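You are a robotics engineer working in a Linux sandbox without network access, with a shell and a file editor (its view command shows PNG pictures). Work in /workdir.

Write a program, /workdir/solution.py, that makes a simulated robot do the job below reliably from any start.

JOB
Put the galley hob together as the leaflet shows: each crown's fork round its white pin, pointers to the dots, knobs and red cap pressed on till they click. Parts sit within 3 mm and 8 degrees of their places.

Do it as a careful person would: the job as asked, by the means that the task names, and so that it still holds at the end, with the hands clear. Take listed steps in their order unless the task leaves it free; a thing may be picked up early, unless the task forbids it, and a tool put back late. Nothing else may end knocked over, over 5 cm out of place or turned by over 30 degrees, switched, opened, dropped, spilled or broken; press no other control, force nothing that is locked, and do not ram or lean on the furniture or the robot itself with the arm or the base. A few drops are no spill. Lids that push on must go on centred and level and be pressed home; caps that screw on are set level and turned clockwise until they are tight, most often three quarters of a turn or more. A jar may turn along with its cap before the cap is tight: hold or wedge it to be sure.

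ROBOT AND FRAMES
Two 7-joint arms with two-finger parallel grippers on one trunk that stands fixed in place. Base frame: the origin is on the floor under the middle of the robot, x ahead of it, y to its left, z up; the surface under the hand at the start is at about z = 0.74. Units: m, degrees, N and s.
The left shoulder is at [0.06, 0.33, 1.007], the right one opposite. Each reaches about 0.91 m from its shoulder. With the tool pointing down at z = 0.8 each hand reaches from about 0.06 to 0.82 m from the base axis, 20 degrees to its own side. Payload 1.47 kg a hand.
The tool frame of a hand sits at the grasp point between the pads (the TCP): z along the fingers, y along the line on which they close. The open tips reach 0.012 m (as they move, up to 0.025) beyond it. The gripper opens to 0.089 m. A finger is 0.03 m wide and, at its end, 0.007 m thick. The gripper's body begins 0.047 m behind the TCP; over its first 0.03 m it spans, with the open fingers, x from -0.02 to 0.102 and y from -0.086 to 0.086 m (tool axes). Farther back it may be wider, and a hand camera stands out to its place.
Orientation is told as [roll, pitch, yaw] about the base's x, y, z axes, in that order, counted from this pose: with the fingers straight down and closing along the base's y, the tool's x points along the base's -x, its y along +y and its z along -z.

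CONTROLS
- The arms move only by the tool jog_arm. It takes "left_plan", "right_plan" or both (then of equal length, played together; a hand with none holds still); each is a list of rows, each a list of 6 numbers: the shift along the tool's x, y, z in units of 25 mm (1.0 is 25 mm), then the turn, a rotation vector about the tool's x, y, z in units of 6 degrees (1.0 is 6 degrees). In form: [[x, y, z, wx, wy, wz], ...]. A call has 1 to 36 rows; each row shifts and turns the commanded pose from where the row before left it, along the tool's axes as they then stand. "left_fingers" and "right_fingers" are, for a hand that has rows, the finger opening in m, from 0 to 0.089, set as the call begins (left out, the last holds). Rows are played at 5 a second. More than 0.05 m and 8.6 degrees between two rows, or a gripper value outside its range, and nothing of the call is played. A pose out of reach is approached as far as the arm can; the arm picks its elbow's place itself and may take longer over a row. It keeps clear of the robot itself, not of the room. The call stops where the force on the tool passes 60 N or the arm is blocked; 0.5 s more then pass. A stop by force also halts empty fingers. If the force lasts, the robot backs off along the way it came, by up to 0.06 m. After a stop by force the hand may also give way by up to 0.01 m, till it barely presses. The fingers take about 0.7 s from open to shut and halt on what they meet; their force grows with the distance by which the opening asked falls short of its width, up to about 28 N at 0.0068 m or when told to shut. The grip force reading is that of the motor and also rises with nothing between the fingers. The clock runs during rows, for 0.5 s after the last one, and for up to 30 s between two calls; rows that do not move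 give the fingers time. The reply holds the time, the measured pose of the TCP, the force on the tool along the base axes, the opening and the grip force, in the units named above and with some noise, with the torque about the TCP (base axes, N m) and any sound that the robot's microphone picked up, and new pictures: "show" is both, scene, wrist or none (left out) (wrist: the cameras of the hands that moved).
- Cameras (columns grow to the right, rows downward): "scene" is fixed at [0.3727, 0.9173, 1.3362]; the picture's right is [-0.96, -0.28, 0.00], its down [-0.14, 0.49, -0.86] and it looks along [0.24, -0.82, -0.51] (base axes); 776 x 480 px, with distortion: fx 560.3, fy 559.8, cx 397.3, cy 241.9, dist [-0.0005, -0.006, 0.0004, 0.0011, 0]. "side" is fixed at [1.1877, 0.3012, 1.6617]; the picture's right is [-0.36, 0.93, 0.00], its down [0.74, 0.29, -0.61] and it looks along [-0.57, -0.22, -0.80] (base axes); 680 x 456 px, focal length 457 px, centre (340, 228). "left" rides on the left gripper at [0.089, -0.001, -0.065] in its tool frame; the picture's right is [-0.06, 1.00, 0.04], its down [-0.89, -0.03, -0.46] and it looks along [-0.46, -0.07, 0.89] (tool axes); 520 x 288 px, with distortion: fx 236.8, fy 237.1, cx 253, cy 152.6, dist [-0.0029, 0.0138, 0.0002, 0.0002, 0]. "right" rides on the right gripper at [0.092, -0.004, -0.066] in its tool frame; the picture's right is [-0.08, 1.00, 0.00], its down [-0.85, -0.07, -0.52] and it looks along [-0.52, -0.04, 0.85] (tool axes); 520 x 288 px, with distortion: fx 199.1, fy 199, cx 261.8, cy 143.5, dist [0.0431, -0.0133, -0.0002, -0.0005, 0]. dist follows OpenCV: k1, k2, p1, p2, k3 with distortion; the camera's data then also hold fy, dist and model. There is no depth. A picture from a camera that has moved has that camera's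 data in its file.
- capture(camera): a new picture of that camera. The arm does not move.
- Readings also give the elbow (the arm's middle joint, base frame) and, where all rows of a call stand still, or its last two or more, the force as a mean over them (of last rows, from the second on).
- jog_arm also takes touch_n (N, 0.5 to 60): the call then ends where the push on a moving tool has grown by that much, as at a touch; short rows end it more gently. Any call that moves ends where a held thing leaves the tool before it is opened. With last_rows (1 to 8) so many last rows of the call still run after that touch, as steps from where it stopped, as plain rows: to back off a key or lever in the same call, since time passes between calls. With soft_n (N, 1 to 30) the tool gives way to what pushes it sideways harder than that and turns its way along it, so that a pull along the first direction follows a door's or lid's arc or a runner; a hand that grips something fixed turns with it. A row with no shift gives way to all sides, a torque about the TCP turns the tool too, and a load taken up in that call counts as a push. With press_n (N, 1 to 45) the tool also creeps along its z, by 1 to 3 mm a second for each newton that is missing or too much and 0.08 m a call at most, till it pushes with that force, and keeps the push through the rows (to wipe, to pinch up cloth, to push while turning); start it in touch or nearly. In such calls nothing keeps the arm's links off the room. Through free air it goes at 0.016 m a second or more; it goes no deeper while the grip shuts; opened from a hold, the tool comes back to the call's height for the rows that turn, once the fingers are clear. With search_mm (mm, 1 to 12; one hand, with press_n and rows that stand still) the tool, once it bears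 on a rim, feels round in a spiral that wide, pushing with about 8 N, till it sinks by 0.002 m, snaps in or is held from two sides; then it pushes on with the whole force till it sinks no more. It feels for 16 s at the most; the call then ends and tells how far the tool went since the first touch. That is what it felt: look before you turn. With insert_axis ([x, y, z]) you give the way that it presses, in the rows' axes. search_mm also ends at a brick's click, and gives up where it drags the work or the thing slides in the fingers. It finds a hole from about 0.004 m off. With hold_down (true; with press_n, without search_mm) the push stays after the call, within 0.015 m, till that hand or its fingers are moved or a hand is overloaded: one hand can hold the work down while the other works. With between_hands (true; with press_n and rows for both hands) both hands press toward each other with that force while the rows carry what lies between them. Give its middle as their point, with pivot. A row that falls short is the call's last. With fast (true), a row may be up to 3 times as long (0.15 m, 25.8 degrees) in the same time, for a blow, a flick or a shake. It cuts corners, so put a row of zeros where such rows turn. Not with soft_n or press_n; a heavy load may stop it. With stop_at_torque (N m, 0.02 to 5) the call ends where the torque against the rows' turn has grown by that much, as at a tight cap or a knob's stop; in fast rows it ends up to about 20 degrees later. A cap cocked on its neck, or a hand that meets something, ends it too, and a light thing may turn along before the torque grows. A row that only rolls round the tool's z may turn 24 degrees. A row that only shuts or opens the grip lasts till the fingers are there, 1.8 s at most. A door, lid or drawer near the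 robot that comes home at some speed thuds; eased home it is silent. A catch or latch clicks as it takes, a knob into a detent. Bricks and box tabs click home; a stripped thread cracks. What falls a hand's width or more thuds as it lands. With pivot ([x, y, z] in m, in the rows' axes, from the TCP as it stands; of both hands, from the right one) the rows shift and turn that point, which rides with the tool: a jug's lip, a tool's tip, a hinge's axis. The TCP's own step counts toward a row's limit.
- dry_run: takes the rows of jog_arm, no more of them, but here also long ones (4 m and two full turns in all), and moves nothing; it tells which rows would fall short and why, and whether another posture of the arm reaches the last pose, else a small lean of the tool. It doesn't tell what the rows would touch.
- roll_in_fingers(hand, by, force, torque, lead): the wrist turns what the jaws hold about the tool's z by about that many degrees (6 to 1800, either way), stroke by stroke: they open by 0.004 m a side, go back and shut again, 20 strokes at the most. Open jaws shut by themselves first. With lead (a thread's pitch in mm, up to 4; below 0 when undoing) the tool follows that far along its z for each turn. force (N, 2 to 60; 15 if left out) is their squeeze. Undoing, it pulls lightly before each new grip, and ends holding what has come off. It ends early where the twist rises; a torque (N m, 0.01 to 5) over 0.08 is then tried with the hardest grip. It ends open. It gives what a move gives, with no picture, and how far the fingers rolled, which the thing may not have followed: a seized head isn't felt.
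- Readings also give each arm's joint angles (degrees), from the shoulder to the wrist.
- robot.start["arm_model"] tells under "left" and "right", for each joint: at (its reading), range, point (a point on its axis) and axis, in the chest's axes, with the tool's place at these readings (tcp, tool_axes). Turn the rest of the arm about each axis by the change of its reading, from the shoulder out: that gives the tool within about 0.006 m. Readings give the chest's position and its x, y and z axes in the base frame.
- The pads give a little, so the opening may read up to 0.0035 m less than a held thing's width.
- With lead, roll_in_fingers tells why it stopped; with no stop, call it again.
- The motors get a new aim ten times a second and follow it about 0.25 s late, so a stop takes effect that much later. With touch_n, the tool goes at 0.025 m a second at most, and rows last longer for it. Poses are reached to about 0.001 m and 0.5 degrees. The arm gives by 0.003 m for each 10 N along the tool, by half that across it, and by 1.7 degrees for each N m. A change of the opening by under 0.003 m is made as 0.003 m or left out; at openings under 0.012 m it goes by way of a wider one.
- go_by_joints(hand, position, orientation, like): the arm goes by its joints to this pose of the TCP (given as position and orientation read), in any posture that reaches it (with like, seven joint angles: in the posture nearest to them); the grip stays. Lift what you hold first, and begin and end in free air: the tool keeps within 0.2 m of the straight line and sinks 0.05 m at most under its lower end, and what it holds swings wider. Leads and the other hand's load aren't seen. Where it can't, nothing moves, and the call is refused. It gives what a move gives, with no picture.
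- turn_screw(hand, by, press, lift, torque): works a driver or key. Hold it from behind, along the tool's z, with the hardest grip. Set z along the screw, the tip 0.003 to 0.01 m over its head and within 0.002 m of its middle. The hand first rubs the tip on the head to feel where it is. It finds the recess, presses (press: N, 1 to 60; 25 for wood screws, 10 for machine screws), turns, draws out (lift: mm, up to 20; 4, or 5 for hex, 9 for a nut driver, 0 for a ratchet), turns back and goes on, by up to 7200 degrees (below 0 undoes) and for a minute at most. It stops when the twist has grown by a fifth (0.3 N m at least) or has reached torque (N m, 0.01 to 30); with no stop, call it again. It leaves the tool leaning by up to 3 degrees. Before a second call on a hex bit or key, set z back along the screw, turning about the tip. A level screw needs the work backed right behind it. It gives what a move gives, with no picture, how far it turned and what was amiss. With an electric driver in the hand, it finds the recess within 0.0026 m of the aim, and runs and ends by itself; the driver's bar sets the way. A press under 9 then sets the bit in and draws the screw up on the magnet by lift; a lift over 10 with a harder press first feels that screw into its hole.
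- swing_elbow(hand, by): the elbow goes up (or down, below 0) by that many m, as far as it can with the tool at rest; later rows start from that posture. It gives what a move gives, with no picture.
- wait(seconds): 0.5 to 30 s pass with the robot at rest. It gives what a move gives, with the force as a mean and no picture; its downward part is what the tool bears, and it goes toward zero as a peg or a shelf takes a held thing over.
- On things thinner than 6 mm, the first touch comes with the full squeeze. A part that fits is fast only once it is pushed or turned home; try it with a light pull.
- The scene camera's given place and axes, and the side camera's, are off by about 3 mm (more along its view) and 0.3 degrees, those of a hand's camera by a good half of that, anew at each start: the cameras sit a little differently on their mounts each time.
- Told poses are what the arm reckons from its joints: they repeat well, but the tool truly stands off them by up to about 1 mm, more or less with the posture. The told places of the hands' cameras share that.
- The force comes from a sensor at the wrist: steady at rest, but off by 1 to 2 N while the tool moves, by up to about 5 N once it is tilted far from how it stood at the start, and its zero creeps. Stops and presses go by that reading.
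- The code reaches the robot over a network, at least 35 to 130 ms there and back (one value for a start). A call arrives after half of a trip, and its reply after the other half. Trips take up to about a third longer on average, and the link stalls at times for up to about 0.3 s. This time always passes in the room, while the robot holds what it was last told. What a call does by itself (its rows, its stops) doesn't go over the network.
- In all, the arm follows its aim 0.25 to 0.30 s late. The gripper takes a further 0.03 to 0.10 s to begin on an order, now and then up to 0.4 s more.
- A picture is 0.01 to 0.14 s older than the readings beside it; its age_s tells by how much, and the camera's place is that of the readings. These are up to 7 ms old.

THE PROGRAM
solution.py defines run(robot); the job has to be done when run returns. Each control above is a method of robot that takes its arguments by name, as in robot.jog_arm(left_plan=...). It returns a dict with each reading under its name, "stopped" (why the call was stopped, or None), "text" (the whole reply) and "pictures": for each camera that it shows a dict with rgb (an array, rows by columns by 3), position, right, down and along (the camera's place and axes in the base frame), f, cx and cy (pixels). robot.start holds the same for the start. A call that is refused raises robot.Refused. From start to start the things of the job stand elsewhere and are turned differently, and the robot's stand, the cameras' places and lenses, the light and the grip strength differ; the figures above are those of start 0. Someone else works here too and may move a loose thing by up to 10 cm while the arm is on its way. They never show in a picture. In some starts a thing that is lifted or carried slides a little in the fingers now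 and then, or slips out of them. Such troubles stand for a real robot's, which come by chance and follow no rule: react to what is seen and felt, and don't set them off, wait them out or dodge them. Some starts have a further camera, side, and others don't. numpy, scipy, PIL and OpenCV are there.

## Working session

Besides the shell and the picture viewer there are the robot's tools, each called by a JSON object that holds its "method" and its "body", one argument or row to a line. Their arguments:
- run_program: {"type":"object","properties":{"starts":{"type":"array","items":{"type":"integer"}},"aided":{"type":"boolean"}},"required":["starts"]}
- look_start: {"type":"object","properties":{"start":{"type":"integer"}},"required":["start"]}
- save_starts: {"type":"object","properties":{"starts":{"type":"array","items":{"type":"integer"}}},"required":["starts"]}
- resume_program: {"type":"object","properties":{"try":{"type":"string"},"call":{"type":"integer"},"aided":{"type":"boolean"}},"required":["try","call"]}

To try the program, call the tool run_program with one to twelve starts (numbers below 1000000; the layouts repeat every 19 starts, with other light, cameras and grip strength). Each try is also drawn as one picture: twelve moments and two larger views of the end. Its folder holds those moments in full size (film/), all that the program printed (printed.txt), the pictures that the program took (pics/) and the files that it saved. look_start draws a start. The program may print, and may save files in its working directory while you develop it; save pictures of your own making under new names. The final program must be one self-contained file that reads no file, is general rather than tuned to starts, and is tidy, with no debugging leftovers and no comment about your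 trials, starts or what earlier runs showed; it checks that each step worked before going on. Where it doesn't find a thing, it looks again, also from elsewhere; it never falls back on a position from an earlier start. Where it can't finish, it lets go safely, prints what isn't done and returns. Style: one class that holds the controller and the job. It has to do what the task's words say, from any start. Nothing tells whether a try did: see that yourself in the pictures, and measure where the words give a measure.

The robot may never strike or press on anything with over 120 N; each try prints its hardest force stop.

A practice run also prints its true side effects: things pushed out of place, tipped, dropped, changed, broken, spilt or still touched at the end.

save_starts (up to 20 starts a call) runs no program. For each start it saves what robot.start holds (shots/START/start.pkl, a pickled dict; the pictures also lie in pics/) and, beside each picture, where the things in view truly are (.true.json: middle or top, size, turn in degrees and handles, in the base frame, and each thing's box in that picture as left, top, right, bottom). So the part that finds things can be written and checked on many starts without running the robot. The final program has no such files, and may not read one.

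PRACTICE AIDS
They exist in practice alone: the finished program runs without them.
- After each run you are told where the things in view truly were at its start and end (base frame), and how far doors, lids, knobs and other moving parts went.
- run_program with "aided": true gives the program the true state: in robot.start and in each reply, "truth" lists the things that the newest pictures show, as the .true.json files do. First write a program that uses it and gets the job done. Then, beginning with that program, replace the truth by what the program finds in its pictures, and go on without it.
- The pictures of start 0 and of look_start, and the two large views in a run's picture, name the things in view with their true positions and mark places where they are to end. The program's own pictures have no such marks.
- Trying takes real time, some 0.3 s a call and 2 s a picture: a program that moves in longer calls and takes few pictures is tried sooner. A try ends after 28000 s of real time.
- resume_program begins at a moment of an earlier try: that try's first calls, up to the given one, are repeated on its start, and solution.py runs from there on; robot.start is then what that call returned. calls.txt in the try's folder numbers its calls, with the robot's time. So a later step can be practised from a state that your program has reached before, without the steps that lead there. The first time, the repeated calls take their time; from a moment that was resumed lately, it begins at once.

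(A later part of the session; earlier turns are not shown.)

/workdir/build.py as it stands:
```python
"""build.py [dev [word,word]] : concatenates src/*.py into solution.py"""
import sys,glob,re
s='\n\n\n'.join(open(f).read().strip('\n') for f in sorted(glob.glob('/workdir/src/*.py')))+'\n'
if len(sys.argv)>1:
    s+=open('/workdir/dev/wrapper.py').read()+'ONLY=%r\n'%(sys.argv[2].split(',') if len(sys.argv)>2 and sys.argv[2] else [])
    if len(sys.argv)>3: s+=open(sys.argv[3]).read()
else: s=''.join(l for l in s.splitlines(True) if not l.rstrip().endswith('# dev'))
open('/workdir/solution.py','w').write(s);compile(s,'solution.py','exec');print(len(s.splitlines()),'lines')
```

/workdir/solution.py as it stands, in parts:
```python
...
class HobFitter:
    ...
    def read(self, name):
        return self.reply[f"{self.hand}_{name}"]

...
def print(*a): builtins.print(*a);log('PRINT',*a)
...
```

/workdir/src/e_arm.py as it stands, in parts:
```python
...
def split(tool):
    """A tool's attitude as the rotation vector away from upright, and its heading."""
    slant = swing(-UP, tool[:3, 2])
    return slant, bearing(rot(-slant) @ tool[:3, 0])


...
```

```bash
cd /workdir && for s in 134 110 115; do echo == $s; tail -5 runs/025_start$s/printed.txt | cut -c1-600; grep -E "measured small cap|measured small crown|  hob " runs/025_start$s/log.txt | tail -8 | cut -c1-220; done; cat src/b_model.py | sed -n 60,134p
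```

```text
== 134
Not fitted: left pan support, right pan support, left knob, right knob, red cap
calls 141 views 70 clock 451.9 real 409 cpu 26
  hob [-0.06 0.05 -0.09] 0.02 0.93 0.88 hob-true [-1.12 0.77] -0.0
  measured small cap left <0.5537 0.5595 0.7341 b95.8 t19.2> 0.77 est-true [-0.56 0.03 -0.62] tilt 19/20
  measured small cap left <0.5536 0.5595 0.7344 b94.2 t19.2> 0.75 est-true [-0.54 -0.01 -0.38] tilt 19/20
  hob [0.81 0.18 -0.14] -0.07 0.98 0.93 hob-true [-0.32 0.95] -0.1
  hob [0.20 -0.29 -0.41] -0.02 0.99 0.94 hob-true [-0.12 0.66] -0.1
  measured small cap left <0.7319 0.0368 0.7979 b125.8 t3.2> 0.73 est-true [-0.30 0.18 -0.48] tilt 3/0
  hob [-0.65 0.03 -0.25] 0.09 0.95 0.90 hob-true [-0.77 0.69] -0.0
  hob [-0.12 0.09 -0.22] 0.03 0.92 0.87 hob-true [-0.90 0.78] -0.0
== 110
small crown: it has been moved
Not fitted: left pan support, right pan support, left knob, right knob, red cap
calls 140 views 72 clock 468.3 real 417 cpu 29
  hob [0.10 0.22 0.26] 0.01 0.94 0.89 hob-true [0.69 0.35] 0.1
  hob [-0.16 0.32 -0.04] 0.00 0.98 0.93 hob-true [0.53 0.67] 0.1
  hob [0.09 -0.40 -0.00] -0.01 0.93 0.88 hob-true [0.62 0.27] 0.1
  measured small cap left <0.6823 0.4981 0.7458 b-46.3 t0.7> 0.76 est-true [0.39 -0.00 0.21] tilt 1/0
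  hob [0.01 0.22 -0.05] -0.12 0.98 0.93 hob-true [0.63 0.49] 0.0
  measured small cap left <0.7293 -0.0252 0.8060 b-157.7 t3.5> 0.76 est-true [0.89 0.68 1.37] tilt 3/0
  hob [0.14 -0.12 0.14] 0.11 0.95 0.89 hob-true [0.77 0.36] 0.1
  hob [0.21 0.12 0.17] -0.01 0.94 0.89 hob-true [0.98 0.48] 0.1
== 115
Not fitted: left pan support, right pan support, left knob, right knob, red cap
calls 138 views 68 clock 449.7 real 401 cpu 25
  hob [0.54 -0.26 0.24] 0.10 0.95 0.90 hob-true [1.37 0.08] 0.1
  hob [-0.49 0.24 -0.11] -0.09 0.89 0.84 hob-true [0.89 0.32] -0.0
  measured small cap left <0.5556 0.5602 0.7352 b96.5 t21.1> 0.73 est-true [1.24 0.96 0.37] tilt 21/21
  measured small cap left <0.5553 0.5605 0.7353 b93.3 t20.0> 0.72 est-true [1.17 1.08 0.47] tilt 20/21
  hob [-0.18 -0.73 0.12] -0.04 0.98 0.94 hob-true [0.70 -0.40] -0.1
  measured small cap left <0.7300 0.0365 0.7993 b-7.8 t3.9> 0.76 est-true [1.54 0.38 1.00] tilt 4/0
  hob [0.16 0.66 0.14] 0.03 0.93 0.88 hob-true [0.86 0.26] -0.1
  hob [0.30 0.27 -0.12] -0.02 0.89 0.84 hob-true [1.17 0.52] -0.1

def draw_kinds(scale):
    size = scale * MM

    def kind(name, family, look, solids, radius, height, symmetry, travel, *holds):
        return Kind(name, family, look, transformed(solids, np.eye(3) * scale), radius * size,
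                    height * size, symmetry, travel * size, holds)

    def hold(*lengths, turns=TURNS, seating=TURNS):
        return Hold(*np.array(lengths) * size, turns, seating)

    def crown(name, radius, spigot, hole):
        solids = [lathe([(radius, 11), (radius, 22.3), (radius - 0.7, 23)], "brass"),
                  lathe([(spigot, 0), (spigot, 11)], "brass"), lathe([(hole, 23)], "any")]
        solids += [block((radius - 1, radius + 11), (3.7 * side, 6.7 * side), (11.5, 15.2),
                         "brass") for side in (1, -1)]
        turns, seating = ([turn for turn in TURNS if abs(wrap(turn, 180)) <= most]
                          for most in (45, 30))
        return kind(name, "crown", "brass", solids, radius, 23, 360, 12,
                    hold(2 * radius, 0, 17, 7, 4.5, 11, turns=turns, seating=seating),
                    hold(2 * radius + 11, -5.5, 17, 7, 4.5, 11, turns=[90], seating=[]),
                    hold(2 * radius + 11, 5.5, 17, 7, 4.5, 11, turns=[270], seating=[]))

    def cap(name, radius):
        solids = [lathe([(radius, 5.7), (radius, 13.2), (0.7 * radius, 14.3), (1, 15.2)], "glossy"),
                  lathe([(10.5, 0), (10.5, 5.7)], "glossy")]
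        return kind(name, "cap", "dark", solids, radius, 15.2, 0, 6,
                    hold(2 * radius, 0, 10, 6.3, 4.5, 6.6))

    quarter = [block((68.4, 75.8), (-75.8, 75.8), (22.9, 30.7), "dark"),
               block((24.3, 75.4), (-2.85, 2.85), (39.7, 46.7), "dark"),
               block((67, 75.4), (-2.85, 2.85), (30.7, 46.7), "dark"),
               lathe([(3, 0), (3, 22.9)], "dark", FOOT, FOOT)]
    support = [solid for turn in range(4) for solid in transformed(quarter, rot(UP * 90 * turn))]
    ridge = [block((-15.9, 15.9), (-5.7, 5.7), (8.5, 21.5)), block((-15, 15), (-4, 4), (23.7,))]
    knob = [lathe([(17.7, 0), (17, 8.5)], "dark"),
            make_solid(np.vstack([piece.points for piece in ridge]), False, "dark"),
            block((1.9, 15), (-1.55, 1.55), (24.2,), "light")]
    button = [lathe([(9.25, 0), (9.25, 15), (8.25, 16)], "red"), lathe([(3.2, -0.01)], "dark")]
    kinds = [crown("large crown", 27.9, 13, 12.6), crown("small crown", 20.95, 9.7, 11.4),
             cap("large cap", 28.8), cap("small cap", 21.6),
             kind("pan support", "support", "dark", support, 76, 48, 90, 7,
                  hold(51.1, 49.85, 43.2, 7, 7, 7.5, turns=TURNS[::6]),
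                  hold(51.1, -49.85, 43.2, 7, 7, 7.5, turns=TURNS[::6])),
             kind("knob", "knob", "dark", knob, 17.7, 24, 360, 8.2,
                  hold(12, 0, 17, 7, 15, 7.5, turns=[0, 180]),
                  hold(35, 0, 5, 3.5, 4.5, 3.5, seating=[])),
             kind("red cap", "button", "red", button, 9.25, 16, 0, 8, hold(18.8, 0, 10, 5, 4.5, 7))]
    return {entry.name: entry for entry in kinds}


def tip_reach(opening):
    """How far the fingertips reach beyond the TCP: they swing on 55 mm links."""
    return np.sqrt(0.055 ** 2 - ((opening - 0.02) / 2) ** 2) - 0.03


def draw_fingers(opening):
    tip, half = tip_reach(opening) / MM, opening / 2 / MM
    pieces = [(15, 0, 7, -20, 0), (15, 0, 13, -62, -17), (17, 2, 26, -80, -46),
              (18, -half, 44, -100, -66)]
    return [block((-x, x), (side * (half + inner), side * (half + outer)),
                  (tip + back, tip + front))
            for side in (1, -1) for x, inner, outer, back, front in pieces]


def middle(kind, frame):
    return apply(frame, UP * kind.height * 0.6)


def corners(kind, frame):
    return apply(frame, np.vstack([solid.points for solid in kind.solids]))


def lowest(kind, frame):
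    return corners(kind, frame)[:, 2].min()
```

```bash
cd /workdir && python3 build.py && wc -l solution.py && awk 'length>100' solution.py | wc -l && grep -nE "dev|truth|log\(|pickle|open\(" solution.py; python3 -m pyflakes solution.py 2>&1 | head; python3 -c "import ast;ast.parse(open('solution.py').read())"; diff dev/solution_023.py solution.py; cp solution.py dev/solution_026.py
```

```text
1558 lines
1558 solution.py
0
296:        return np.log((red + green) / (2 * blue))
298:        return np.log(red / green)
299:    brightness = np.log(red + green + blue)
python3.13: No module named pyflakes
192c192
<                     hold(2 * radius, 0, 10, 3.8, 4.5, 4))
---
>                     hold(2 * radius, 0, 10, 6.3, 4.5, 6.6))
628c628
< WIDE_OPEN = 0.089
---
> WIDE_OPEN, JAW_PLAY = 0.089, 0.016
706a707,714
> @lru_cache(maxsize=None)
> def closing_points(width):
>     """Points that the hand passes through as it closes on something of this width."""
>     opening = width + JAW_PLAY
>     return np.vstack([hand_points(opening) + UP * (tip_reach(width) - tip_reach(opening)),
>                       skin(draw_fingers(width + 0.006)[::4], 0.005)])
> 
> 
1243,1244c1251
<         opening = round(width + 0.016, 3)
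<         points = apply(tool, hand_points(opening) + UP * (tip_reach(width) - tip_reach(opening)))
---
>         points = apply(tool, closing_points(round(width, 3)))
1345,1346c1352,1353
<         kind = part.kind
<         self.travel(self.backed_off(part.frame @ plan.grasp, 0.04), plan.width + 0.016, look=True)
---
>         kind, opening = part.kind, plan.width + JAW_PLAY
>         self.travel(self.backed_off(part.frame @ plan.grasp, 0.04), opening, look=True)
1362c1369
<             self.jog([STILL], opening=plan.width + 0.016)
---
>             self.jog([STILL], opening=opening)
```

{"method": "run_program", "body": {
  "starts": [119,120,121,122,123,124,125,126,127,153]
}}

```text
start 119: the program ran to its end; ended at 734 s after 235 calls; force stops 0; side effects: none; picture: runs/026_start119/film.png
truly, at the start (base frame, m): large burner crown middle [0.615, -0.339, 0.757], turned -112.0 degrees; large burner cap middle [0.611, -0.504, 0.753], turned -13.0 degrees; pan support middle [0.754, -0.399, 0.77], turned 91.0 degrees; small burner crown middle [0.518, 0.07, 0.751], turned 41.0 degrees; small burner cap middle [0.588, 0.304, 0.753], turned -123.0 degrees; pan support middle [0.779, 0.2, 0.77], turned 85.0 degrees; control knob middle [0.517, -0.323, 0.758], turned -119.0 degrees; control knob middle [0.576, 0.204, 0.758], turned -132.0 degrees; igniter cap middle [0.495, -0.518, 0.748], turned 176.0 degrees; hob pan middle [0.699, -0.097, 0.78], turned -92.0 degrees; hob kit board middle [0.687, -0.096, 0.742], turned -92.0 degrees
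truly, at the end (base frame, m): large burner crown middle [0.731, 0.004, 0.802], turned -92.0 degrees; large burner cap middle [0.737, 0.004, 0.815], turned -53.0 degrees; pan support middle [0.728, -0.2, 0.814], turned 88.0 degrees; small burner crown middle [0.723, -0.199, 0.802], turned -92.0 degrees; small burner cap middle [0.729, -0.199, 0.815], turned -73.0 degrees; pan support middle [0.737, 0.003, 0.814], turned 87.0 degrees; control knob middle [0.591, -0.194, 0.804], turned -92.0 degrees; control knob middle [0.599, 0.009, 0.804], turned -92.0 degrees; igniter cap middle [0.595, -0.092, 0.8], turned -151.0 degrees
The hob is put together.

start 120: the program ran to its end; ended at 1097 s after 323 calls; force stops 0; side effects: none; picture: runs/026_start120/film.png
truly, at the start (base frame, m): large burner crown middle [0.598, -0.122, 0.758], turned -107.0 degrees; large burner cap middle [0.585, -0.323, 0.749], turned -13.0 degrees; pan support middle [0.747, -0.156, 0.77], turned 91.0 degrees; small burner crown middle [0.574, 0.374, 0.758], turned -67.0 degrees; small burner cap middle [0.594, 0.552, 0.751], turned 152.0 degrees; pan support middle [0.714, 0.45, 0.77], turned -7.0 degrees; control knob middle [0.47, 0.178, 0.756], turned 46.0 degrees; control knob middle [0.511, 0.42, 0.759], turned -127.0 degrees; igniter cap middle [0.478, -0.036, 0.749], turned 124.0 degrees; hob pan middle [0.659, 0.13, 0.779], turned -87.0 degrees
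truly, at the end (base frame, m): large burner crown middle [0.681, 0.224, 0.799], turned -87.0 degrees; large burner cap middle [0.686, 0.224, 0.812], turned 27.0 degrees; pan support middle [0.694, 0.038, 0.81], turned 93.0 degrees; small burner crown middle [0.689, 0.037, 0.799], turned -87.0 degrees; small burner cap middle [0.694, 0.038, 0.812], turned -46.0 degrees; pan support middle [0.686, 0.225, 0.81], turned -87.0 degrees; control knob middle [0.567, 0.032, 0.802], turned -87.0 degrees; control knob middle [0.558, 0.219, 0.802], turned -88.0 degrees; igniter cap middle [0.563, 0.125, 0.798], turned -158.0 degrees
large cap: it slipped out of the fingers
small cap: it slipped out of the fingers
small cap: the fingers met something on the way to it
The hob is put together.

start 121: the program ran to its end; ended at 869 s after 276 calls; force stops 0; side effects: none; picture: runs/026_start121/film.png
truly, at the start (base frame, m): large burner crown middle [0.605, -0.306, 0.748], turned -109.0 degrees; large burner cap middle [0.612, -0.418, 0.744], turned 1.0 degrees; pan support middle [0.751, -0.361, 0.761], turned -85.0 degrees; small burner crown middle [0.597, 0.218, 0.748], turned -69.0 degrees; small burner cap middle [0.585, 0.378, 0.744], turned 56.0 degrees; pan support middle [0.74, 0.291, 0.761], turned 96.0 degrees; control knob middle [0.584, -0.494, 0.746], turned 72.0 degrees; control knob middle [0.532, 0.268, 0.748], turned -129.0 degrees; igniter cap middle [0.506, -0.234, 0.744], turned 37.0 degrees; hob pan middle [0.677, -0.043, 0.771], turned -89.0 degrees
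truly, at the end (base frame, m): large burner crown middle [0.704, 0.059, 0.792], turned -89.0 degrees; large burner cap middle [0.709, 0.059, 0.806], turned -22.0 degrees; pan support middle [0.712, -0.143, 0.804], turned -89.0 degrees; small burner crown middle [0.707, -0.143, 0.792], turned -88.0 degrees; small burner cap middle [0.713, -0.143, 0.806], turned 167.0 degrees; pan support middle [0.709, 0.059, 0.804], turned 91.0 degrees; control knob middle [0.575, -0.146, 0.795], turned -89.0 degrees; control knob middle [0.572, 0.057, 0.795], turned -89.0 degrees; igniter cap middle [0.573, -0.045, 0.791], turned 116.0 degrees; light bulb box middle [0.537, 0.537, 0.789], turned -123.0 degrees
right pan support: it slipped out of the fingers
right pan support: it has been moved
The hob is put together.

start 122: the program ran to its end; ended at 605 s after 194 calls; force stops 0; side effects: none; picture: runs/026_start122/film.png
truly, at the start (base frame, m): large burner crown middle [0.601, -0.298, 0.761], turned -113.0 degrees; large burner cap middle [0.569, -0.479, 0.751], turned -82.0 degrees; pan support middle [0.735, -0.35, 0.772], turned 174.0 degrees; small burner crown middle [0.628, 0.195, 0.761], turned -73.0 degrees; small burner cap middle [0.639, 0.3, 0.757], turned -3.0 degrees; pan support middle [0.783, 0.252, 0.772], turned 173.0 degrees; control knob middle [0.495, -0.397, 0.761], turned 134.0 degrees; control knob middle [0.568, 0.247, 0.761], turned -133.0 degrees; igniter cap middle [0.638, -0.442, 0.757], turned -34.0 degrees; hob pan middle [0.69, -0.056, 0.781], turned -93.0 degrees; hob kit board middle [0.678, -0.055, 0.747], turned -93.0 degrees
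truly, at the end (base frame, m): large burner crown middle [0.72, 0.033, 0.8], turned -94.0 degrees; large burner cap middle [0.726, 0.033, 0.813], turned 3.0 degrees; pan support middle [0.715, -0.148, 0.811], turned 177.0 degrees; small burner crown middle [0.71, -0.147, 0.8], turned -93.0 degrees; small burner cap middle [0.715, -0.147, 0.813], turned -85.0 degrees; pan support middle [0.726, 0.033, 0.811], turned 177.0 degrees; control knob middle [0.592, -0.141, 0.803], turned -93.0 degrees; control knob middle [0.602, 0.04, 0.803], turned -93.0 degrees; igniter cap middle [0.597, -0.051, 0.799], turned -7.0 degrees; wood stain tin middle [0.754, 0.518, 0.803], turned 57.0 degrees
The hob is put together.

start 123: the program ran to its end; ended at 811 s after 247 calls; force stops 0; side effects: none; picture: runs/026_start123/film.png
truly, at the start (base frame, m): large burner crown middle [0.541, -0.333, 0.751], turned 26.0 degrees; large burner cap middle [0.691, -0.317, 0.747], turned 69.0 degrees; pan support middle [0.771, -0.177, 0.77], turned 97.0 degrees; small burner crown middle [0.463, 0.317, 0.751], turned -11.0 degrees; small burner cap middle [0.559, 0.502, 0.753], turned 7.0 degrees; pan support middle [0.687, 0.497, 0.77], turned -173.0 degrees; control knob middle [0.503, 0.017, 0.755], turned -63.0 degrees; control knob middle [0.502, 0.435, 0.757], turned -123.0 degrees; igniter cap middle [0.517, -0.123, 0.748], turned -124.0 degrees; hob pan middle [0.67, 0.138, 0.779], turned -83.0 degrees; hob kit board middle [0.659, 0.137, 0.742], turned -83.0 degrees
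truly, at the end (base frame, m): large burner crown middle [0.686, 0.241, 0.801], turned -83.0 degrees; large burner cap middle [0.692, 0.241, 0.814], turned -74.0 degrees; pan support middle [0.715, 0.043, 0.812], turned 97.0 degrees; small burner crown middle [0.71, 0.042, 0.801], turned -84.0 degrees; small burner cap middle [0.716, 0.043, 0.814], turned -3.0 degrees; pan support middle [0.692, 0.241, 0.812], turned -173.0 degrees; control knob middle [0.581, 0.027, 0.803], turned -83.0 degrees; control knob middle [0.557, 0.225, 0.803], turned -83.0 degrees; igniter cap middle [0.569, 0.126, 0.799], turned 126.0 degrees; light bulb box middle [0.548, 0.719, 0.798], turned -61.0 degrees
red cap: it has been moved
The hob is put together.

start 124: the program ran to its end; ended at 723 s after 230 calls; force stops 0; side effects: none; picture: runs/026_start124/film.png
truly, at the start (base frame, m): large burner crown middle [0.602, -0.404, 0.758], turned -117.0 degrees; large burner cap middle [0.595, -0.557, 0.754], turned 68.0 degrees; pan support middle [0.738, -0.456, 0.77], turned 78.0 degrees; small burner crown middle [0.664, 0.113, 0.758], turned -77.0 degrees; small burner cap middle [0.678, 0.272, 0.754], turned -6.0 degrees; pan support middle [0.824, 0.146, 0.77], turned 94.0 degrees; control knob middle [0.522, -0.189, 0.756], turned -35.0 degrees; control knob middle [0.611, 0.172, 0.758], turned -137.0 degrees; igniter cap middle [0.5, -0.567, 0.754], turned 179.0 degrees; hob pan middle [0.705, -0.154, 0.78], turned -97.0 degrees; hob kit board middle [0.693, -0.153, 0.743], turned -97.0 degrees
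truly, at the end (base frame, m): large burner crown middle [0.744, -0.059, 0.801], turned -97.0 degrees; large burner cap middle [0.749, -0.061, 0.814], turned 165.0 degrees; pan support middle [0.725, -0.255, 0.812], turned 83.0 degrees; small burner crown middle [0.72, -0.255, 0.801], turned -96.0 degrees; small burner cap middle [0.725, -0.255, 0.814], turned -40.0 degrees; pan support middle [0.749, -0.06, 0.812], turned 83.0 degrees; control knob middle [0.593, -0.239, 0.803], turned -97.0 degrees; control knob middle [0.617, -0.045, 0.803], turned -97.0 degrees; igniter cap middle [0.605, -0.142, 0.799], turned 180.0 degrees; light bulb box middle [0.64, -0.727, 0.799], turned 79.0 degrees
small cap: it slipped out of the fingers
The hob is put together.

start 125: the program ran to its end; ended at 736 s after 233 calls; force stops 0; side effects: none; picture: runs/026_start125/film.png
truly, at the start (base frame, m): large burner crown middle [0.645, -0.247, 0.752], turned -107.0 degrees; large burner cap middle [0.656, -0.354, 0.748], turned 3.0 degrees; pan support middle [0.78, -0.311, 0.764], turned 95.0 degrees; small burner crown middle [0.511, 0.085, 0.746], turned -43.0 degrees; small burner cap middle [0.584, 0.404, 0.748], turned 173.0 degrees; pan support middle [0.797, 0.334, 0.764], turned 122.0 degrees; control knob middle [0.556, -0.441, 0.747], turned 179.0 degrees; control knob middle [0.553, 0.302, 0.752], turned -127.0 degrees; igniter cap middle [0.554, -0.26, 0.749], turned 86.0 degrees; hob pan middle [0.704, 0.009, 0.773], turned -87.0 degrees; light bulb box middle [0.688, -0.551, 0.794], turned 58.0 degrees; hob kit board middle [0.692, 0.008, 0.738], turned -87.0 degrees
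truly, at the end (base frame, m): large burner crown middle [0.726, 0.105, 0.794], turned -87.0 degrees; large burner cap middle [0.731, 0.106, 0.806], turned -10.0 degrees; pan support middle [0.74, -0.084, 0.805], turned 93.0 degrees; small burner crown middle [0.736, -0.085, 0.794], turned -86.0 degrees; small burner cap middle [0.742, -0.085, 0.806], turned 41.0 degrees; pan support middle [0.731, 0.105, 0.805], turned 93.0 degrees; control knob middle [0.612, -0.092, 0.796], turned -87.0 degrees; control knob middle [0.601, 0.098, 0.796], turned -87.0 degrees; igniter cap middle [0.607, 0.003, 0.792], turned -89.0 degrees; light bulb box middle [0.688, -0.551, 0.794], turned 58.0 degrees
The hob is put together.

start 126: the program ran to its end; ended at 826 s after 258 calls; force stops 0; side effects: none; picture: runs/026_start126/film.png
truly, at the start (base frame, m): large burner crown middle [0.584, -0.281, 0.763], turned -116.0 degrees; large burner cap middle [0.602, -0.439, 0.759], turned -102.0 degrees; pan support middle [0.724, -0.343, 0.774], turned -18.0 degrees; small burner crown middle [0.64, 0.208, 0.763], turned -76.0 degrees; small burner cap middle [0.661, 0.391, 0.754], turned 115.0 degrees; pan support middle [0.792, 0.256, 0.774], turned 76.0 degrees; control knob middle [0.493, -0.459, 0.758], turned -153.0 degrees; control knob middle [0.584, 0.263, 0.763], turned -136.0 degrees; igniter cap middle [0.482, -0.242, 0.757], turned -126.0 degrees; hob pan middle [0.685, -0.045, 0.783], turned -96.0 degrees
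truly, at the end (base frame, m): large burner crown middle [0.721, 0.042, 0.803], turned -97.0 degrees; large burner cap middle [0.726, 0.042, 0.815], turned -36.0 degrees; pan support middle [0.705, -0.138, 0.813], turned -6.0 degrees; small burner crown middle [0.7, -0.138, 0.803], turned -96.0 degrees; small burner cap middle [0.705, -0.139, 0.815], turned 121.0 degrees; pan support middle [0.726, 0.041, 0.813], turned 83.0 degrees; control knob middle [0.583, -0.125, 0.805], turned -96.0 degrees; control knob middle [0.603, 0.056, 0.805], turned -97.0 degrees; igniter cap middle [0.593, -0.035, 0.801], turned 106.0 degrees
large crown: it slipped out of the fingers
The hob is put together.

start 127: the program ran to its end; ended at 752 s after 237 calls; force stops 0; side effects: none; picture: runs/026_start127/film.png
truly, at the start (base frame, m): large burner crown middle [0.596, -0.158, 0.763], turned -113.0 degrees; large burner cap middle [0.51, -0.34, 0.754], turned -25.0 degrees; pan support middle [0.737, -0.218, 0.775], turned -172.0 degrees; small burner crown middle [0.497, 0.378, 0.757], turned -165.0 degrees; small burner cap middle [0.607, 0.508, 0.754], turned 61.0 degrees; pan support middle [0.765, 0.393, 0.775], turned 84.0 degrees; control knob middle [0.488, -0.173, 0.762], turned -39.0 degrees; control knob middle [0.557, 0.382, 0.763], turned -133.0 degrees; igniter cap middle [0.612, -0.364, 0.754], turned 35.0 degrees; hob pan middle [0.682, 0.083, 0.783], turned -93.0 degrees; hob kit board middle [0.67, 0.083, 0.749], turned -93.0 degrees
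truly, at the end (base frame, m): large burner crown middle [0.711, 0.174, 0.803], turned -93.0 degrees; large burner cap middle [0.716, 0.173, 0.815], turned 31.0 degrees; pan support middle [0.708, -0.01, 0.814], turned 177.0 degrees; small burner crown middle [0.703, -0.011, 0.803], turned -93.0 degrees; small burner cap middle [0.709, -0.012, 0.815], turned -84.0 degrees; pan support middle [0.716, 0.174, 0.814], turned 87.0 degrees; control knob middle [0.584, -0.005, 0.806], turned -93.0 degrees; control knob middle [0.592, 0.179, 0.806], turned -92.0 degrees; igniter cap middle [0.588, 0.087, 0.802], turned 28.0 degrees; light bulb box middle [0.683, 0.619, 0.805], turned -16.0 degrees
The hob is put together.

start 153: the program ran to its end; ended at 731 s after 236 calls; force stops 0; side effects: none; picture: runs/026_start153/film.png
truly, at the start (base frame, m): large burner crown middle [0.658, -0.291, 0.749], turned 23.0 degrees; large burner cap middle [0.553, -0.311, 0.742], turned -18.0 degrees; pan support middle [0.767, -0.16, 0.762], turned 94.0 degrees; small burner crown middle [0.607, 0.384, 0.749], turned -67.0 degrees; small burner cap middle [0.554, 0.562, 0.742], turned 108.0 degrees; pan support middle [0.763, 0.501, 0.759], turned -24.0 degrees; control knob middle [0.501, 0.075, 0.744], turned -83.0 degrees; control knob middle [0.545, 0.431, 0.75], turned -127.0 degrees; igniter cap middle [0.522, -0.107, 0.74], turned 173.0 degrees; hob pan middle [0.692, 0.134, 0.772], turned -87.0 degrees; hob kit board middle [0.68, 0.133, 0.735], turned -87.0 degrees
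truly, at the end (base frame, m): large burner crown middle [0.713, 0.234, 0.793], turned -87.0 degrees; large burner cap middle [0.719, 0.235, 0.806], turned -173.0 degrees; pan support middle [0.73, 0.036, 0.804], turned 93.0 degrees; small burner crown middle [0.725, 0.037, 0.793], turned -87.0 degrees; small burner cap middle [0.731, 0.037, 0.806], turned 32.0 degrees; pan support middle [0.72, 0.234, 0.804], turned 3.0 degrees; control knob middle [0.596, 0.03, 0.795], turned -87.0 degrees; control knob middle [0.585, 0.227, 0.795], turned -87.0 degrees; igniter cap middle [0.591, 0.128, 0.791], turned -105.0 degrees; light bulb box middle [0.604, 0.72, 0.791], turned -40.0 degrees
The hob is put together.
```

```bash
cd /workdir && grep -nE "^(BURNER|SPINDLE|HOB_|FOOT)" solution.py && cat > dev/chk26.py <<'E'
import numpy as np
D={
119:((.699,-.097,-92),[(.731,.004,.802,-92),(.737,.004,.815),(.737,.003,.814,87),(.723,-.199,.802,-92),(.729,-.199,.815),(.728,-.2,.814,88),(.599,.009,.804,-92),(.591,-.194,.804,-92),(.595,-.092,.8)]),
120:((.659,.13,-87),[(.681,.224,.799,-87),(.686,.224,.812),(.686,.225,.81,-87),(.689,.037,.799,-87),(.694,.038,.812),(.694,.038,.81,93),(.558,.219,.802,-88),(.567,.032,.802,-87),(.563,.125,.798)]),
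121:((.677,-.043,-89),[(.704,.059,.792,-89),(.709,.059,.806),(.709,.059,.804,91),(.707,-.143,.792,-88),(.713,-.143,.806),(.712,-.143,.804,-89),(.572,.057,.795,-89),(.575,-.146,.795,-89),(.573,-.045,.791)]),
122:((.69,-.056,-93),[(.72,.033,.8,-94),(.726,.033,.813),(.726,.033,.811,177),(.71,-.147,.8,-93),(.715,-.147,.813),(.715,-.148,.811,177),(.602,.04,.803,-93),(.592,-.141,.803,-93),(.597,-.051,.799)]),
123:((.67,.138,-83),[(.686,.241,.801,-83),(.692,.241,.814),(.692,.241,.812,-173),(.71,.042,.801,-84),(.716,.043,.814),(.715,.043,.812,97),(.557,.225,.803,-83),(.581,.027,.803,-83),(.569,.126,.799)]),
124:((.705,-.154,-97),[(.744,-.059,.801,-97),(.749,-.061,.814),(.749,-.06,.812,83),(.72,-.255,.801,-96),(.725,-.255,.814),(.725,-.255,.812,83),(.617,-.045,.803,-97),(.593,-.239,.803,-97),(.605,-.142,.799)]),
125:((.704,.009,-87),[(.726,.105,.794,-87),(.731,.106,.806),(.731,.105,.805,93),(.736,-.085,.794,-86),(.742,-.085,.806),(.74,-.084,.805,93),(.601,.098,.796,-87),(.612,-.092,.796,-87),(.607,.003,.792)]),
126:((.685,-.045,-96),[(.721,.042,.803,-97),(.726,.042,.815),(.726,.041,.813,83),(.7,-.138,.803,-96),(.705,-.139,.815),(.705,-.138,.813,-6),(.603,.056,.805,-97),(.583,-.125,.805,-96),(.593,-.035,.801)]),
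127:((.682,.083,-93),[(.711,.174,.803,-93),(.716,.173,.815),(.716,.174,.814,87),(.703,-.011,.803,-93),(.709,-.012,.815),(.708,-.01,.814,177),(.592,.179,.806,-92),(.584,-.005,.806,-93),(.588,.087,.802)]),
153:((.692,.134,-87),[(.713,.234,.793,-87),(.719,.235,.806),(.72,.234,.804,3),(.725,.037,.793,-87),(.731,.037,.806),(.73,.036,.804,93),(.585,.227,.795,-87),(.596,.03,.795,-87),(.591,.128,.791)]),
}
import re
src=open('solution.py').read(); ns={}
exec(src,ns)
BX,BY,SX=ns['BURNER_X'],ns['BURNER_Y'],ns['SPINDLE_X']
S=np.array([(BX-5.5,BY),(BX,BY),(BX,BY),(BX-5.5,-BY),(BX,-BY),(BX,-BY),(SX,BY),(SX,-BY),(SX,0)])/1000
w=lambda a,m:(a+m/2)%m-m/2
for s,(h,P) in D.items():
    p=np.array([q[0]+1j*q[1] for q in P]); m=S[:,0]+1j*S[:,1]
    A=np.c_[m,np.ones(9)]; c=np.linalg.lstsq(A,p,rcond=None)[0]
    r=abs(A@c-p)*1000; yaw=np.degrees(np.angle(c[0]))-90
    turns=[abs(w(q[3]-yaw,90 if i in(2,5) else 360)) for i,q in enumerate(P) if len(q)>3]
    z=np.array([q[2] for q in P]); 
    print(s,'scale %.3f'%abs(c[0]),'hob shift %.1f mm %.1f deg'%(abs(c[1]-h[0]-1j*h[1])*1000,yaw-h[2]),'worst off %.1f mm'%r.max(),'worst turn %.1f'%max(turns),'z-rel',np.round((z-z[8])*1000).astype(int))
E
python3 dev/chk26.py; for s in 119 120 121 122 123 124 125 126 127 153; do echo -n "$s snaps: "; grep -ci "snap" runs/026_start$s/calls.txt; done; head -3 runs/026_start120/calls.txt | cut -c1-200
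```

```text
123:HOB_DEPTH, HOB_WIDTH, HOB_HEIGHT = 275, 400, 42.5
124:BURNER_X, BURNER_Y, SPINDLE_X, DOT_X, FOOT = 32.6, 98, -100.4, -74.8, 72
119 scale 1.037 hob shift 0.5 mm -0.3 deg worst off 0.9 mm worst turn 0.7 z-rel [ 2 15 14  2 15 14  4  4  0]
120 scale 0.955 hob shift 0.4 mm -0.5 deg worst off 0.8 mm worst turn 0.5 z-rel [ 1 14 12  1 14 12  4  4  0]
121 scale 1.033 hob shift 0.4 mm -0.0 deg worst off 0.7 mm worst turn 1.0 z-rel [ 1 15 13  1 15 13  4  4  0]
122 scale 0.924 hob shift 0.3 mm -0.2 deg worst off 0.8 mm worst turn 0.8 z-rel [ 1 14 12  1 14 12  4  4  0]
123 scale 1.019 hob shift 0.7 mm -0.2 deg worst off 0.5 mm worst turn 0.8 z-rel [ 2 15 13  2 15 13  4  4  0]
124 scale 1.001 hob shift 0.3 mm 0.0 deg worst off 0.9 mm worst turn 1.0 z-rel [ 2 15 13  2 15 13  4  4  0]
125 scale 0.972 hob shift 0.5 mm 0.2 deg worst off 1.5 mm worst turn 0.8 z-rel [ 2 14 13  2 14 13  4  4  0]
126 scale 0.926 hob shift 0.5 mm -0.5 deg worst off 0.8 mm worst turn 0.5 z-rel [ 2 14 12  2 14 12  4  4  0]
127 scale 0.940 hob shift 0.3 mm 0.5 deg worst off 1.4 mm worst turn 0.5 z-rel [ 1 13 12  1 13 12  4  4  0]
153 scale 1.010 hob shift 0.2 mm 0.2 deg worst off 1.0 mm worst turn 0.2 z-rel [ 2 15 13  2 15 13  4  4  0]
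119 snaps: 0
120 snaps: 0
121 snaps: 0
122 snaps: 0
123 snaps: 0
124 snaps: 0
125 snaps: 0
126 snaps: 0
127 snaps: 0
153 snaps: 0
1 7.0 s jog_arm
2 13.8 s jog_arm
3 16.4 s jog_arm
```

View /workdir/runs/026_start120/film.png

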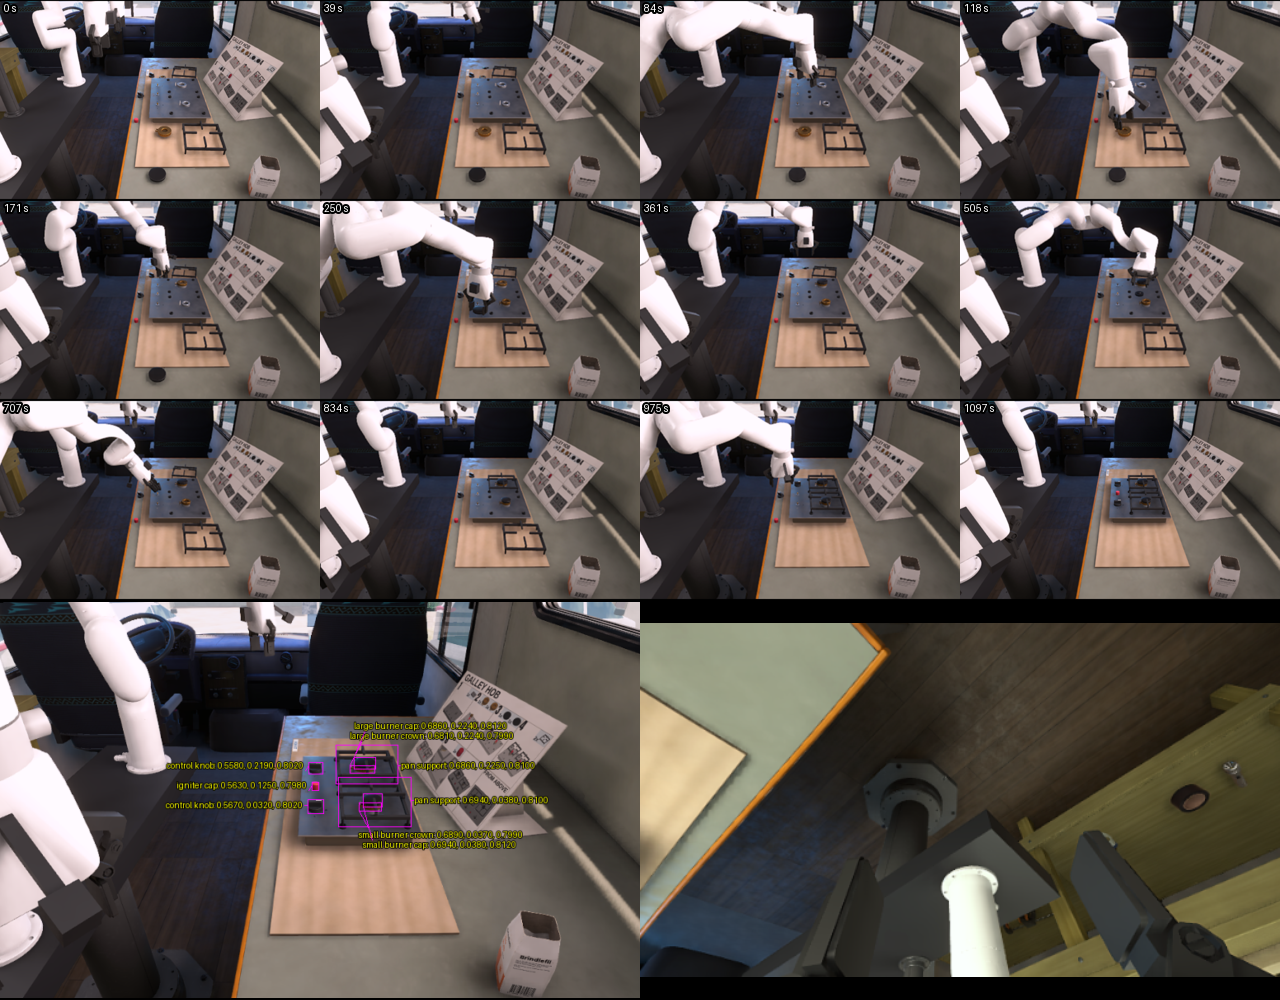

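```bash
cd /workdir && for d in runs/015_start* runs/016_start* runs/012_start*; do [ -f $d/log.txt ] && echo "$d: clicks $(grep -cE 'pressed [0-9]+ True' $d/log.txt) | $(grep -E 'pressed [0-9]+ True|pressed 45 False|on top' $d/log.txt | awk '{print $1,$2,$3}' | sed -e 's/on top.*/TOP/' -e 's/pressed //' | tr '\n' ';')"; done; grep -E "pressed|on top|SEATED\? (left knob|red)" runs/015_start100/log.txt | cut -c1-160; ls runs/026_start120 runs/026_start120/pics | head -20; cat runs/026_start120/pics/$(ls runs/026_start120/pics | grep json | tail -1) | cut -c1-600
```

```text
runs/015_start100: clicks 3 | 36 True;36 True;TOP;36 True;
runs/015_start101: clicks 3 | 26 True;26 True;26 True;
runs/015_start102: clicks 3 | 26 True;26 True;26 True;
runs/015_start103: clicks 3 | 36 True;36 True;12 True;
runs/015_start104: clicks 3 | 12 True;26 True;26 True;
runs/015_start105: clicks 3 | 45 True;45 True;26 True;
runs/015_start106: clicks 3 | 26 True;26 True;26 True;
runs/015_start107: clicks 3 | 26 True;12 True;12 True;
runs/015_start108: clicks 3 | 26 True;26 True;26 True;
runs/015_start109: clicks 3 | 36 True;26 True;TOP;26 True;
runs/016_start1: clicks 3 | 12 True;26 True;36 True;
runs/016_start17: clicks 3 | 36 True;36 True;12 True;
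runs/016_start2: clicks 3 | TOP;36 True;45 True;TOP;36 True;
runs/016_start33: clicks 3 | 26 True;36 True;12 True;
runs/016_start4: clicks 3 | 26 True;26 True;TOP;36 True;
runs/012_start10: clicks 3 | 36 True;26 True;26 True;
runs/012_start11: clicks 0 | 
runs/012_start13: clicks 0 | 
runs/012_start15: clicks 3 | 45 True;45 True;36 True;
runs/012_start16: clicks 2 | 26 True;26 True;
runs/012_start17: clicks 3 | 36 True;36 True;12 True;
runs/012_start18: clicks 3 | 26 True;26 True;45 False;TOP;36 True;
runs/012_start31: clicks 3 | 36 True;36 True;TOP;26 True;
runs/012_start7: clicks 3 | 36 True;36 True;TOP;26 True;
runs/012_start9: clicks 3 | 36 True;36 True;TOP;36 True;
  pressed 12 False [-0.20 -0.10 -0.40] [-2.70 0.40 13.7] [-0.26 0.15 -1.00]
  pressed 26 False [-1.00 0.50 -0.70] [0.50 0.10 26.6] [-0.38 0.17 -1.00]
  pressed 36 True [-1.10 0.50 -1.70] [0.10 1.00 37.8] [-0.37 0.17 -1.00]
  SEATED? left knob [-0.07 -0.05 -0.39] 0.10 2.50
  pressed 12 False [-0.30 0.10 -0.30] [0.30 -0.40 13.1] [-0.29 -0.07 -1.00]
  pressed 26 False [-0.10 0.00 -0.40] [-3.70 -0.80 28.3] [-0.28 -0.09 -1.00]
  pressed 36 True [-0.70 0.10 -1.40] [-3.00 -0.50 38.0] [-0.36 -0.11 -1.00]
  pressed 12 False [-0.10 0.50 -0.80] [-0.50 -1.00 13.6] [-0.27 -0.12 -1.00]
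  pressed 26 False [-0.60 -0.20 -8.30] [3.30 0.80 24.2] [-0.30 -0.17 -1.00]
  SEATED? red cap [-0.17 -0.24 1.02] 0.88 0
  on top [0.48 0.21 1.79]
  pressed 12 False [0.20 0.20 -0.20] [0.00 -0.70 13.1] [-0.27 -0.12 -1.00]
  pressed 26 False [0.20 0.20 -0.50] [-2.60 -1.10 27.7] [-0.27 -0.15 -1.00]
  pressed 36 True [-0.50 -0.10 -1.60] [-2.30 -0.80 37.9] [-0.33 -0.18 -1.00]
  SEATED? red cap [0.34 -0.36 -0.03] 2.48 0
runs/026_start120:
calls.txt
film
film.png
pics
printed.txt
solution.py

runs/026_start120/pics:
000_left.json
000_left.png
000_right.json
000_right.png
000_scene.json
000_scene.png
000_side.json
000_side.png
005_right.json
005_right.png
006_right.json
{"position": [0.6516, -0.0287, 1.0433], "right": [-0.997, 0.073, 0.0241], "down": [0.0746, 0.844, 0.5312], "along": [0.0185, 0.5314, -0.8469], "f": 209.6, "cx": 262.9, "cy": 139.4, "fy": 209.0, "dist": [0.0428, -0.0003, -0.001, -0.0007, 0], "model": "radial", "age_s": 0.044}
```

```bash
cd /workdir && grep -E "pressed|on top|SEATED\? (left knob|right knob|red)|searched|snap|plan (left knob|right knob|red)" runs/012_start16/log.txt | tail -22 | cut -c1-200; cat runs/012_start16/printed.txt | tail -4; cat > dev/clk.py <<'E'
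import sys,re
for s in sys.argv[2:]:
    L=[l.split() for l in open(f'runs/{sys.argv[1]}_start{s}/calls.txt')]
    t=[float(l[1]) for l in L]
    print(s,' '.join('%.1f'%(b-a) for a,b in list(zip(t,t[1:]))[-80:]))
E
python3 dev/clk.py 026 119 122
```

```text
  plan left knob left [0 0 None 0] True <-0.0943 0.0921 0.0028 b0.0 t0.0> 0.30
  plan left knob left [0 0 None 0] True <-0.0943 0.0921 0.0028 b0.0 t0.0> 0.00
  pressed 12 False [0.10 0.10 -0.40] [-1.70 1.30 14.2] [-0.28 0.11 -1.00]
    call 185 581.2 jog_arm {'press_n': 26}  {'heard': 'snap'}
  pressed 26 True [-0.50 0.50 -1.50] [-2.10 -0.10 28.5] [-0.36 0.17 -1.00]
  SEATED? left knob [-0.00 -0.12 -0.08] 0.13 1.02
  plan right knob right [0 0 None 0] True <-0.0943 -0.0921 0.0028 b0.0 t0.0> 0.40
  plan right knob right [0 0 None 0] True <-0.0943 -0.0921 0.0028 b0.0 t0.0> 0.08
  pressed 12 False [-0.10 0.10 -0.30] [-1.00 -2.00 12.6] [-0.27 -0.13 -1.00]
    call 206 641.5 jog_arm {'press_n': 26}  {'heard': 'snap'}
  pressed 26 True [-0.80 -0.40 -1.40] [-0.80 -1.00 27.6] [-0.32 -0.22 -1.00]
  SEATED? right knob [-0.10 0.02 -0.32] 0.08 0.07
  plan red cap right [150 0 None 0] True <-0.0943 0.0000 0.0028 b-75.0 t0.0> 0.00
  plan red cap right [225 0 None 0] True <-0.0943 0.0000 0.0028 b-150.0 t0.0> 0.00
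    call 226 695.3 jog_arm {'press_n': 8, 'search_mm': 3} stopped in row 8 (right hand): it sank and bears again, or is held from two sides {'the right tool went since the first touch': [-0.0006, -0.0
  searched [-0.32 -0.25 -0.46] [0.70 -0.10 0.20] est-true [0.09 -0.57 0.11] tilt 0/0
  SEATED? red cap [0.27 0.05 -0.34] 0.08 0
small crown: the fingers did not close on it
The hob is put together.
calls 234 views 111 clock 717.0 real 740 cpu 53
119 1.7 3.5 1.0 1.2 2.0 3.2 4.5 5.0 3.9 4.4 3.0 3.3 2.6 1.2 2.4 5.8 1.5 3.5 2.2 2.2 2.2 2.2 2.2 2.2 1.0 1.1 0.8 2.8 4.0 1.9 3.2 5.4 3.0 3.4 4.8 4.7 2.8 1.2 2.2 5.2 1.5 3.4 2.2 2.2 2.2 2.2 2.2 2.2 1.0 1.2 3.0 3.6 3.6 4.0 0.9 5.8 2.6 1.5 6.4 2.8 1.2 2.2 7.9 5.1 1.5 3.4 2.1 2.2 2.2 2.2 1.4 1.4 1.8 3.6 3.6 3.3 4.8 4.8 1.0 5.8
122 2.4 6.0 3.6 3.3 4.0 2.8 2.7 1.7 2.3 5.3 1.5 3.5 1.1 1.2 1.6 2.2 2.9 3.6 5.7 2.6 3.7 5.2 3.1 3.2 2.8 1.1 2.3 5.4 1.3 3.5 2.2 2.3 1.0 1.2 2.8 3.7 3.6 5.5 2.9 2.4 5.3 7.4 2.8 1.0 2.3 7.9 1.4 1.3 3.2 2.2 2.3 1.0 1.2 3.1 3.0 4.5 2.5 3.1 4.4 3.0 6.4 2.9 1.2 2.5 7.8 1.5 1.5 3.2 2.3 2.3 1.0 1.2 2.1 3.6 3.7 3.3 4.9 3.2 1.2 5.0
```

```bash
cd /workdir && grep "call 226" runs/012_start16/log.txt | cut -c150-400; cat dev/pl.py; python3 dev/pl.py 026_start120 | sed -n 20,110p
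```

```text
ht tool went since the first touch': [-0.0006, -0.0003, -0.0009], 'heard': 'snap'}
import sys,glob,json,numpy as np,cv2
run=sys.argv[1]
if len(sys.argv)==2:
    for f in sorted(glob.glob(f'runs/{run}/pics/*.json')):
        p=json.load(open(f))
        if 'along' in p:
            e,a=np.array(p['position']),np.array(p['along']);t=e+a*(0.78-e[2])/a[2]
            print(f.split('/')[-1][:5],'%.2f,%.2f,%.2f'%(t[0],t[1],e[2]),end=' | ')
else:
    ns=eval(sys.argv[2]);z=float(sys.argv[3]) if len(sys.argv)>3 else .62;w=int(2.5/z)
    ims=[cv2.resize(cv2.imread(glob.glob(f'runs/{run}/pics/{n:03d}_*.png')[0]),None,fx=z,fy=z,interpolation=cv2.INTER_AREA) for n in ns]
    for im,n in zip(ims,ns):cv2.putText(im,str(n),(3,14),0,.5,(0,255,255),1)
    ims+=[0*ims[0]]*(-len(ims)%w)
    cv2.imwrite('v/a.png',np.vstack([np.hstack(ims[i:i+w]) for i in range(0,len(ims),w)]))
```

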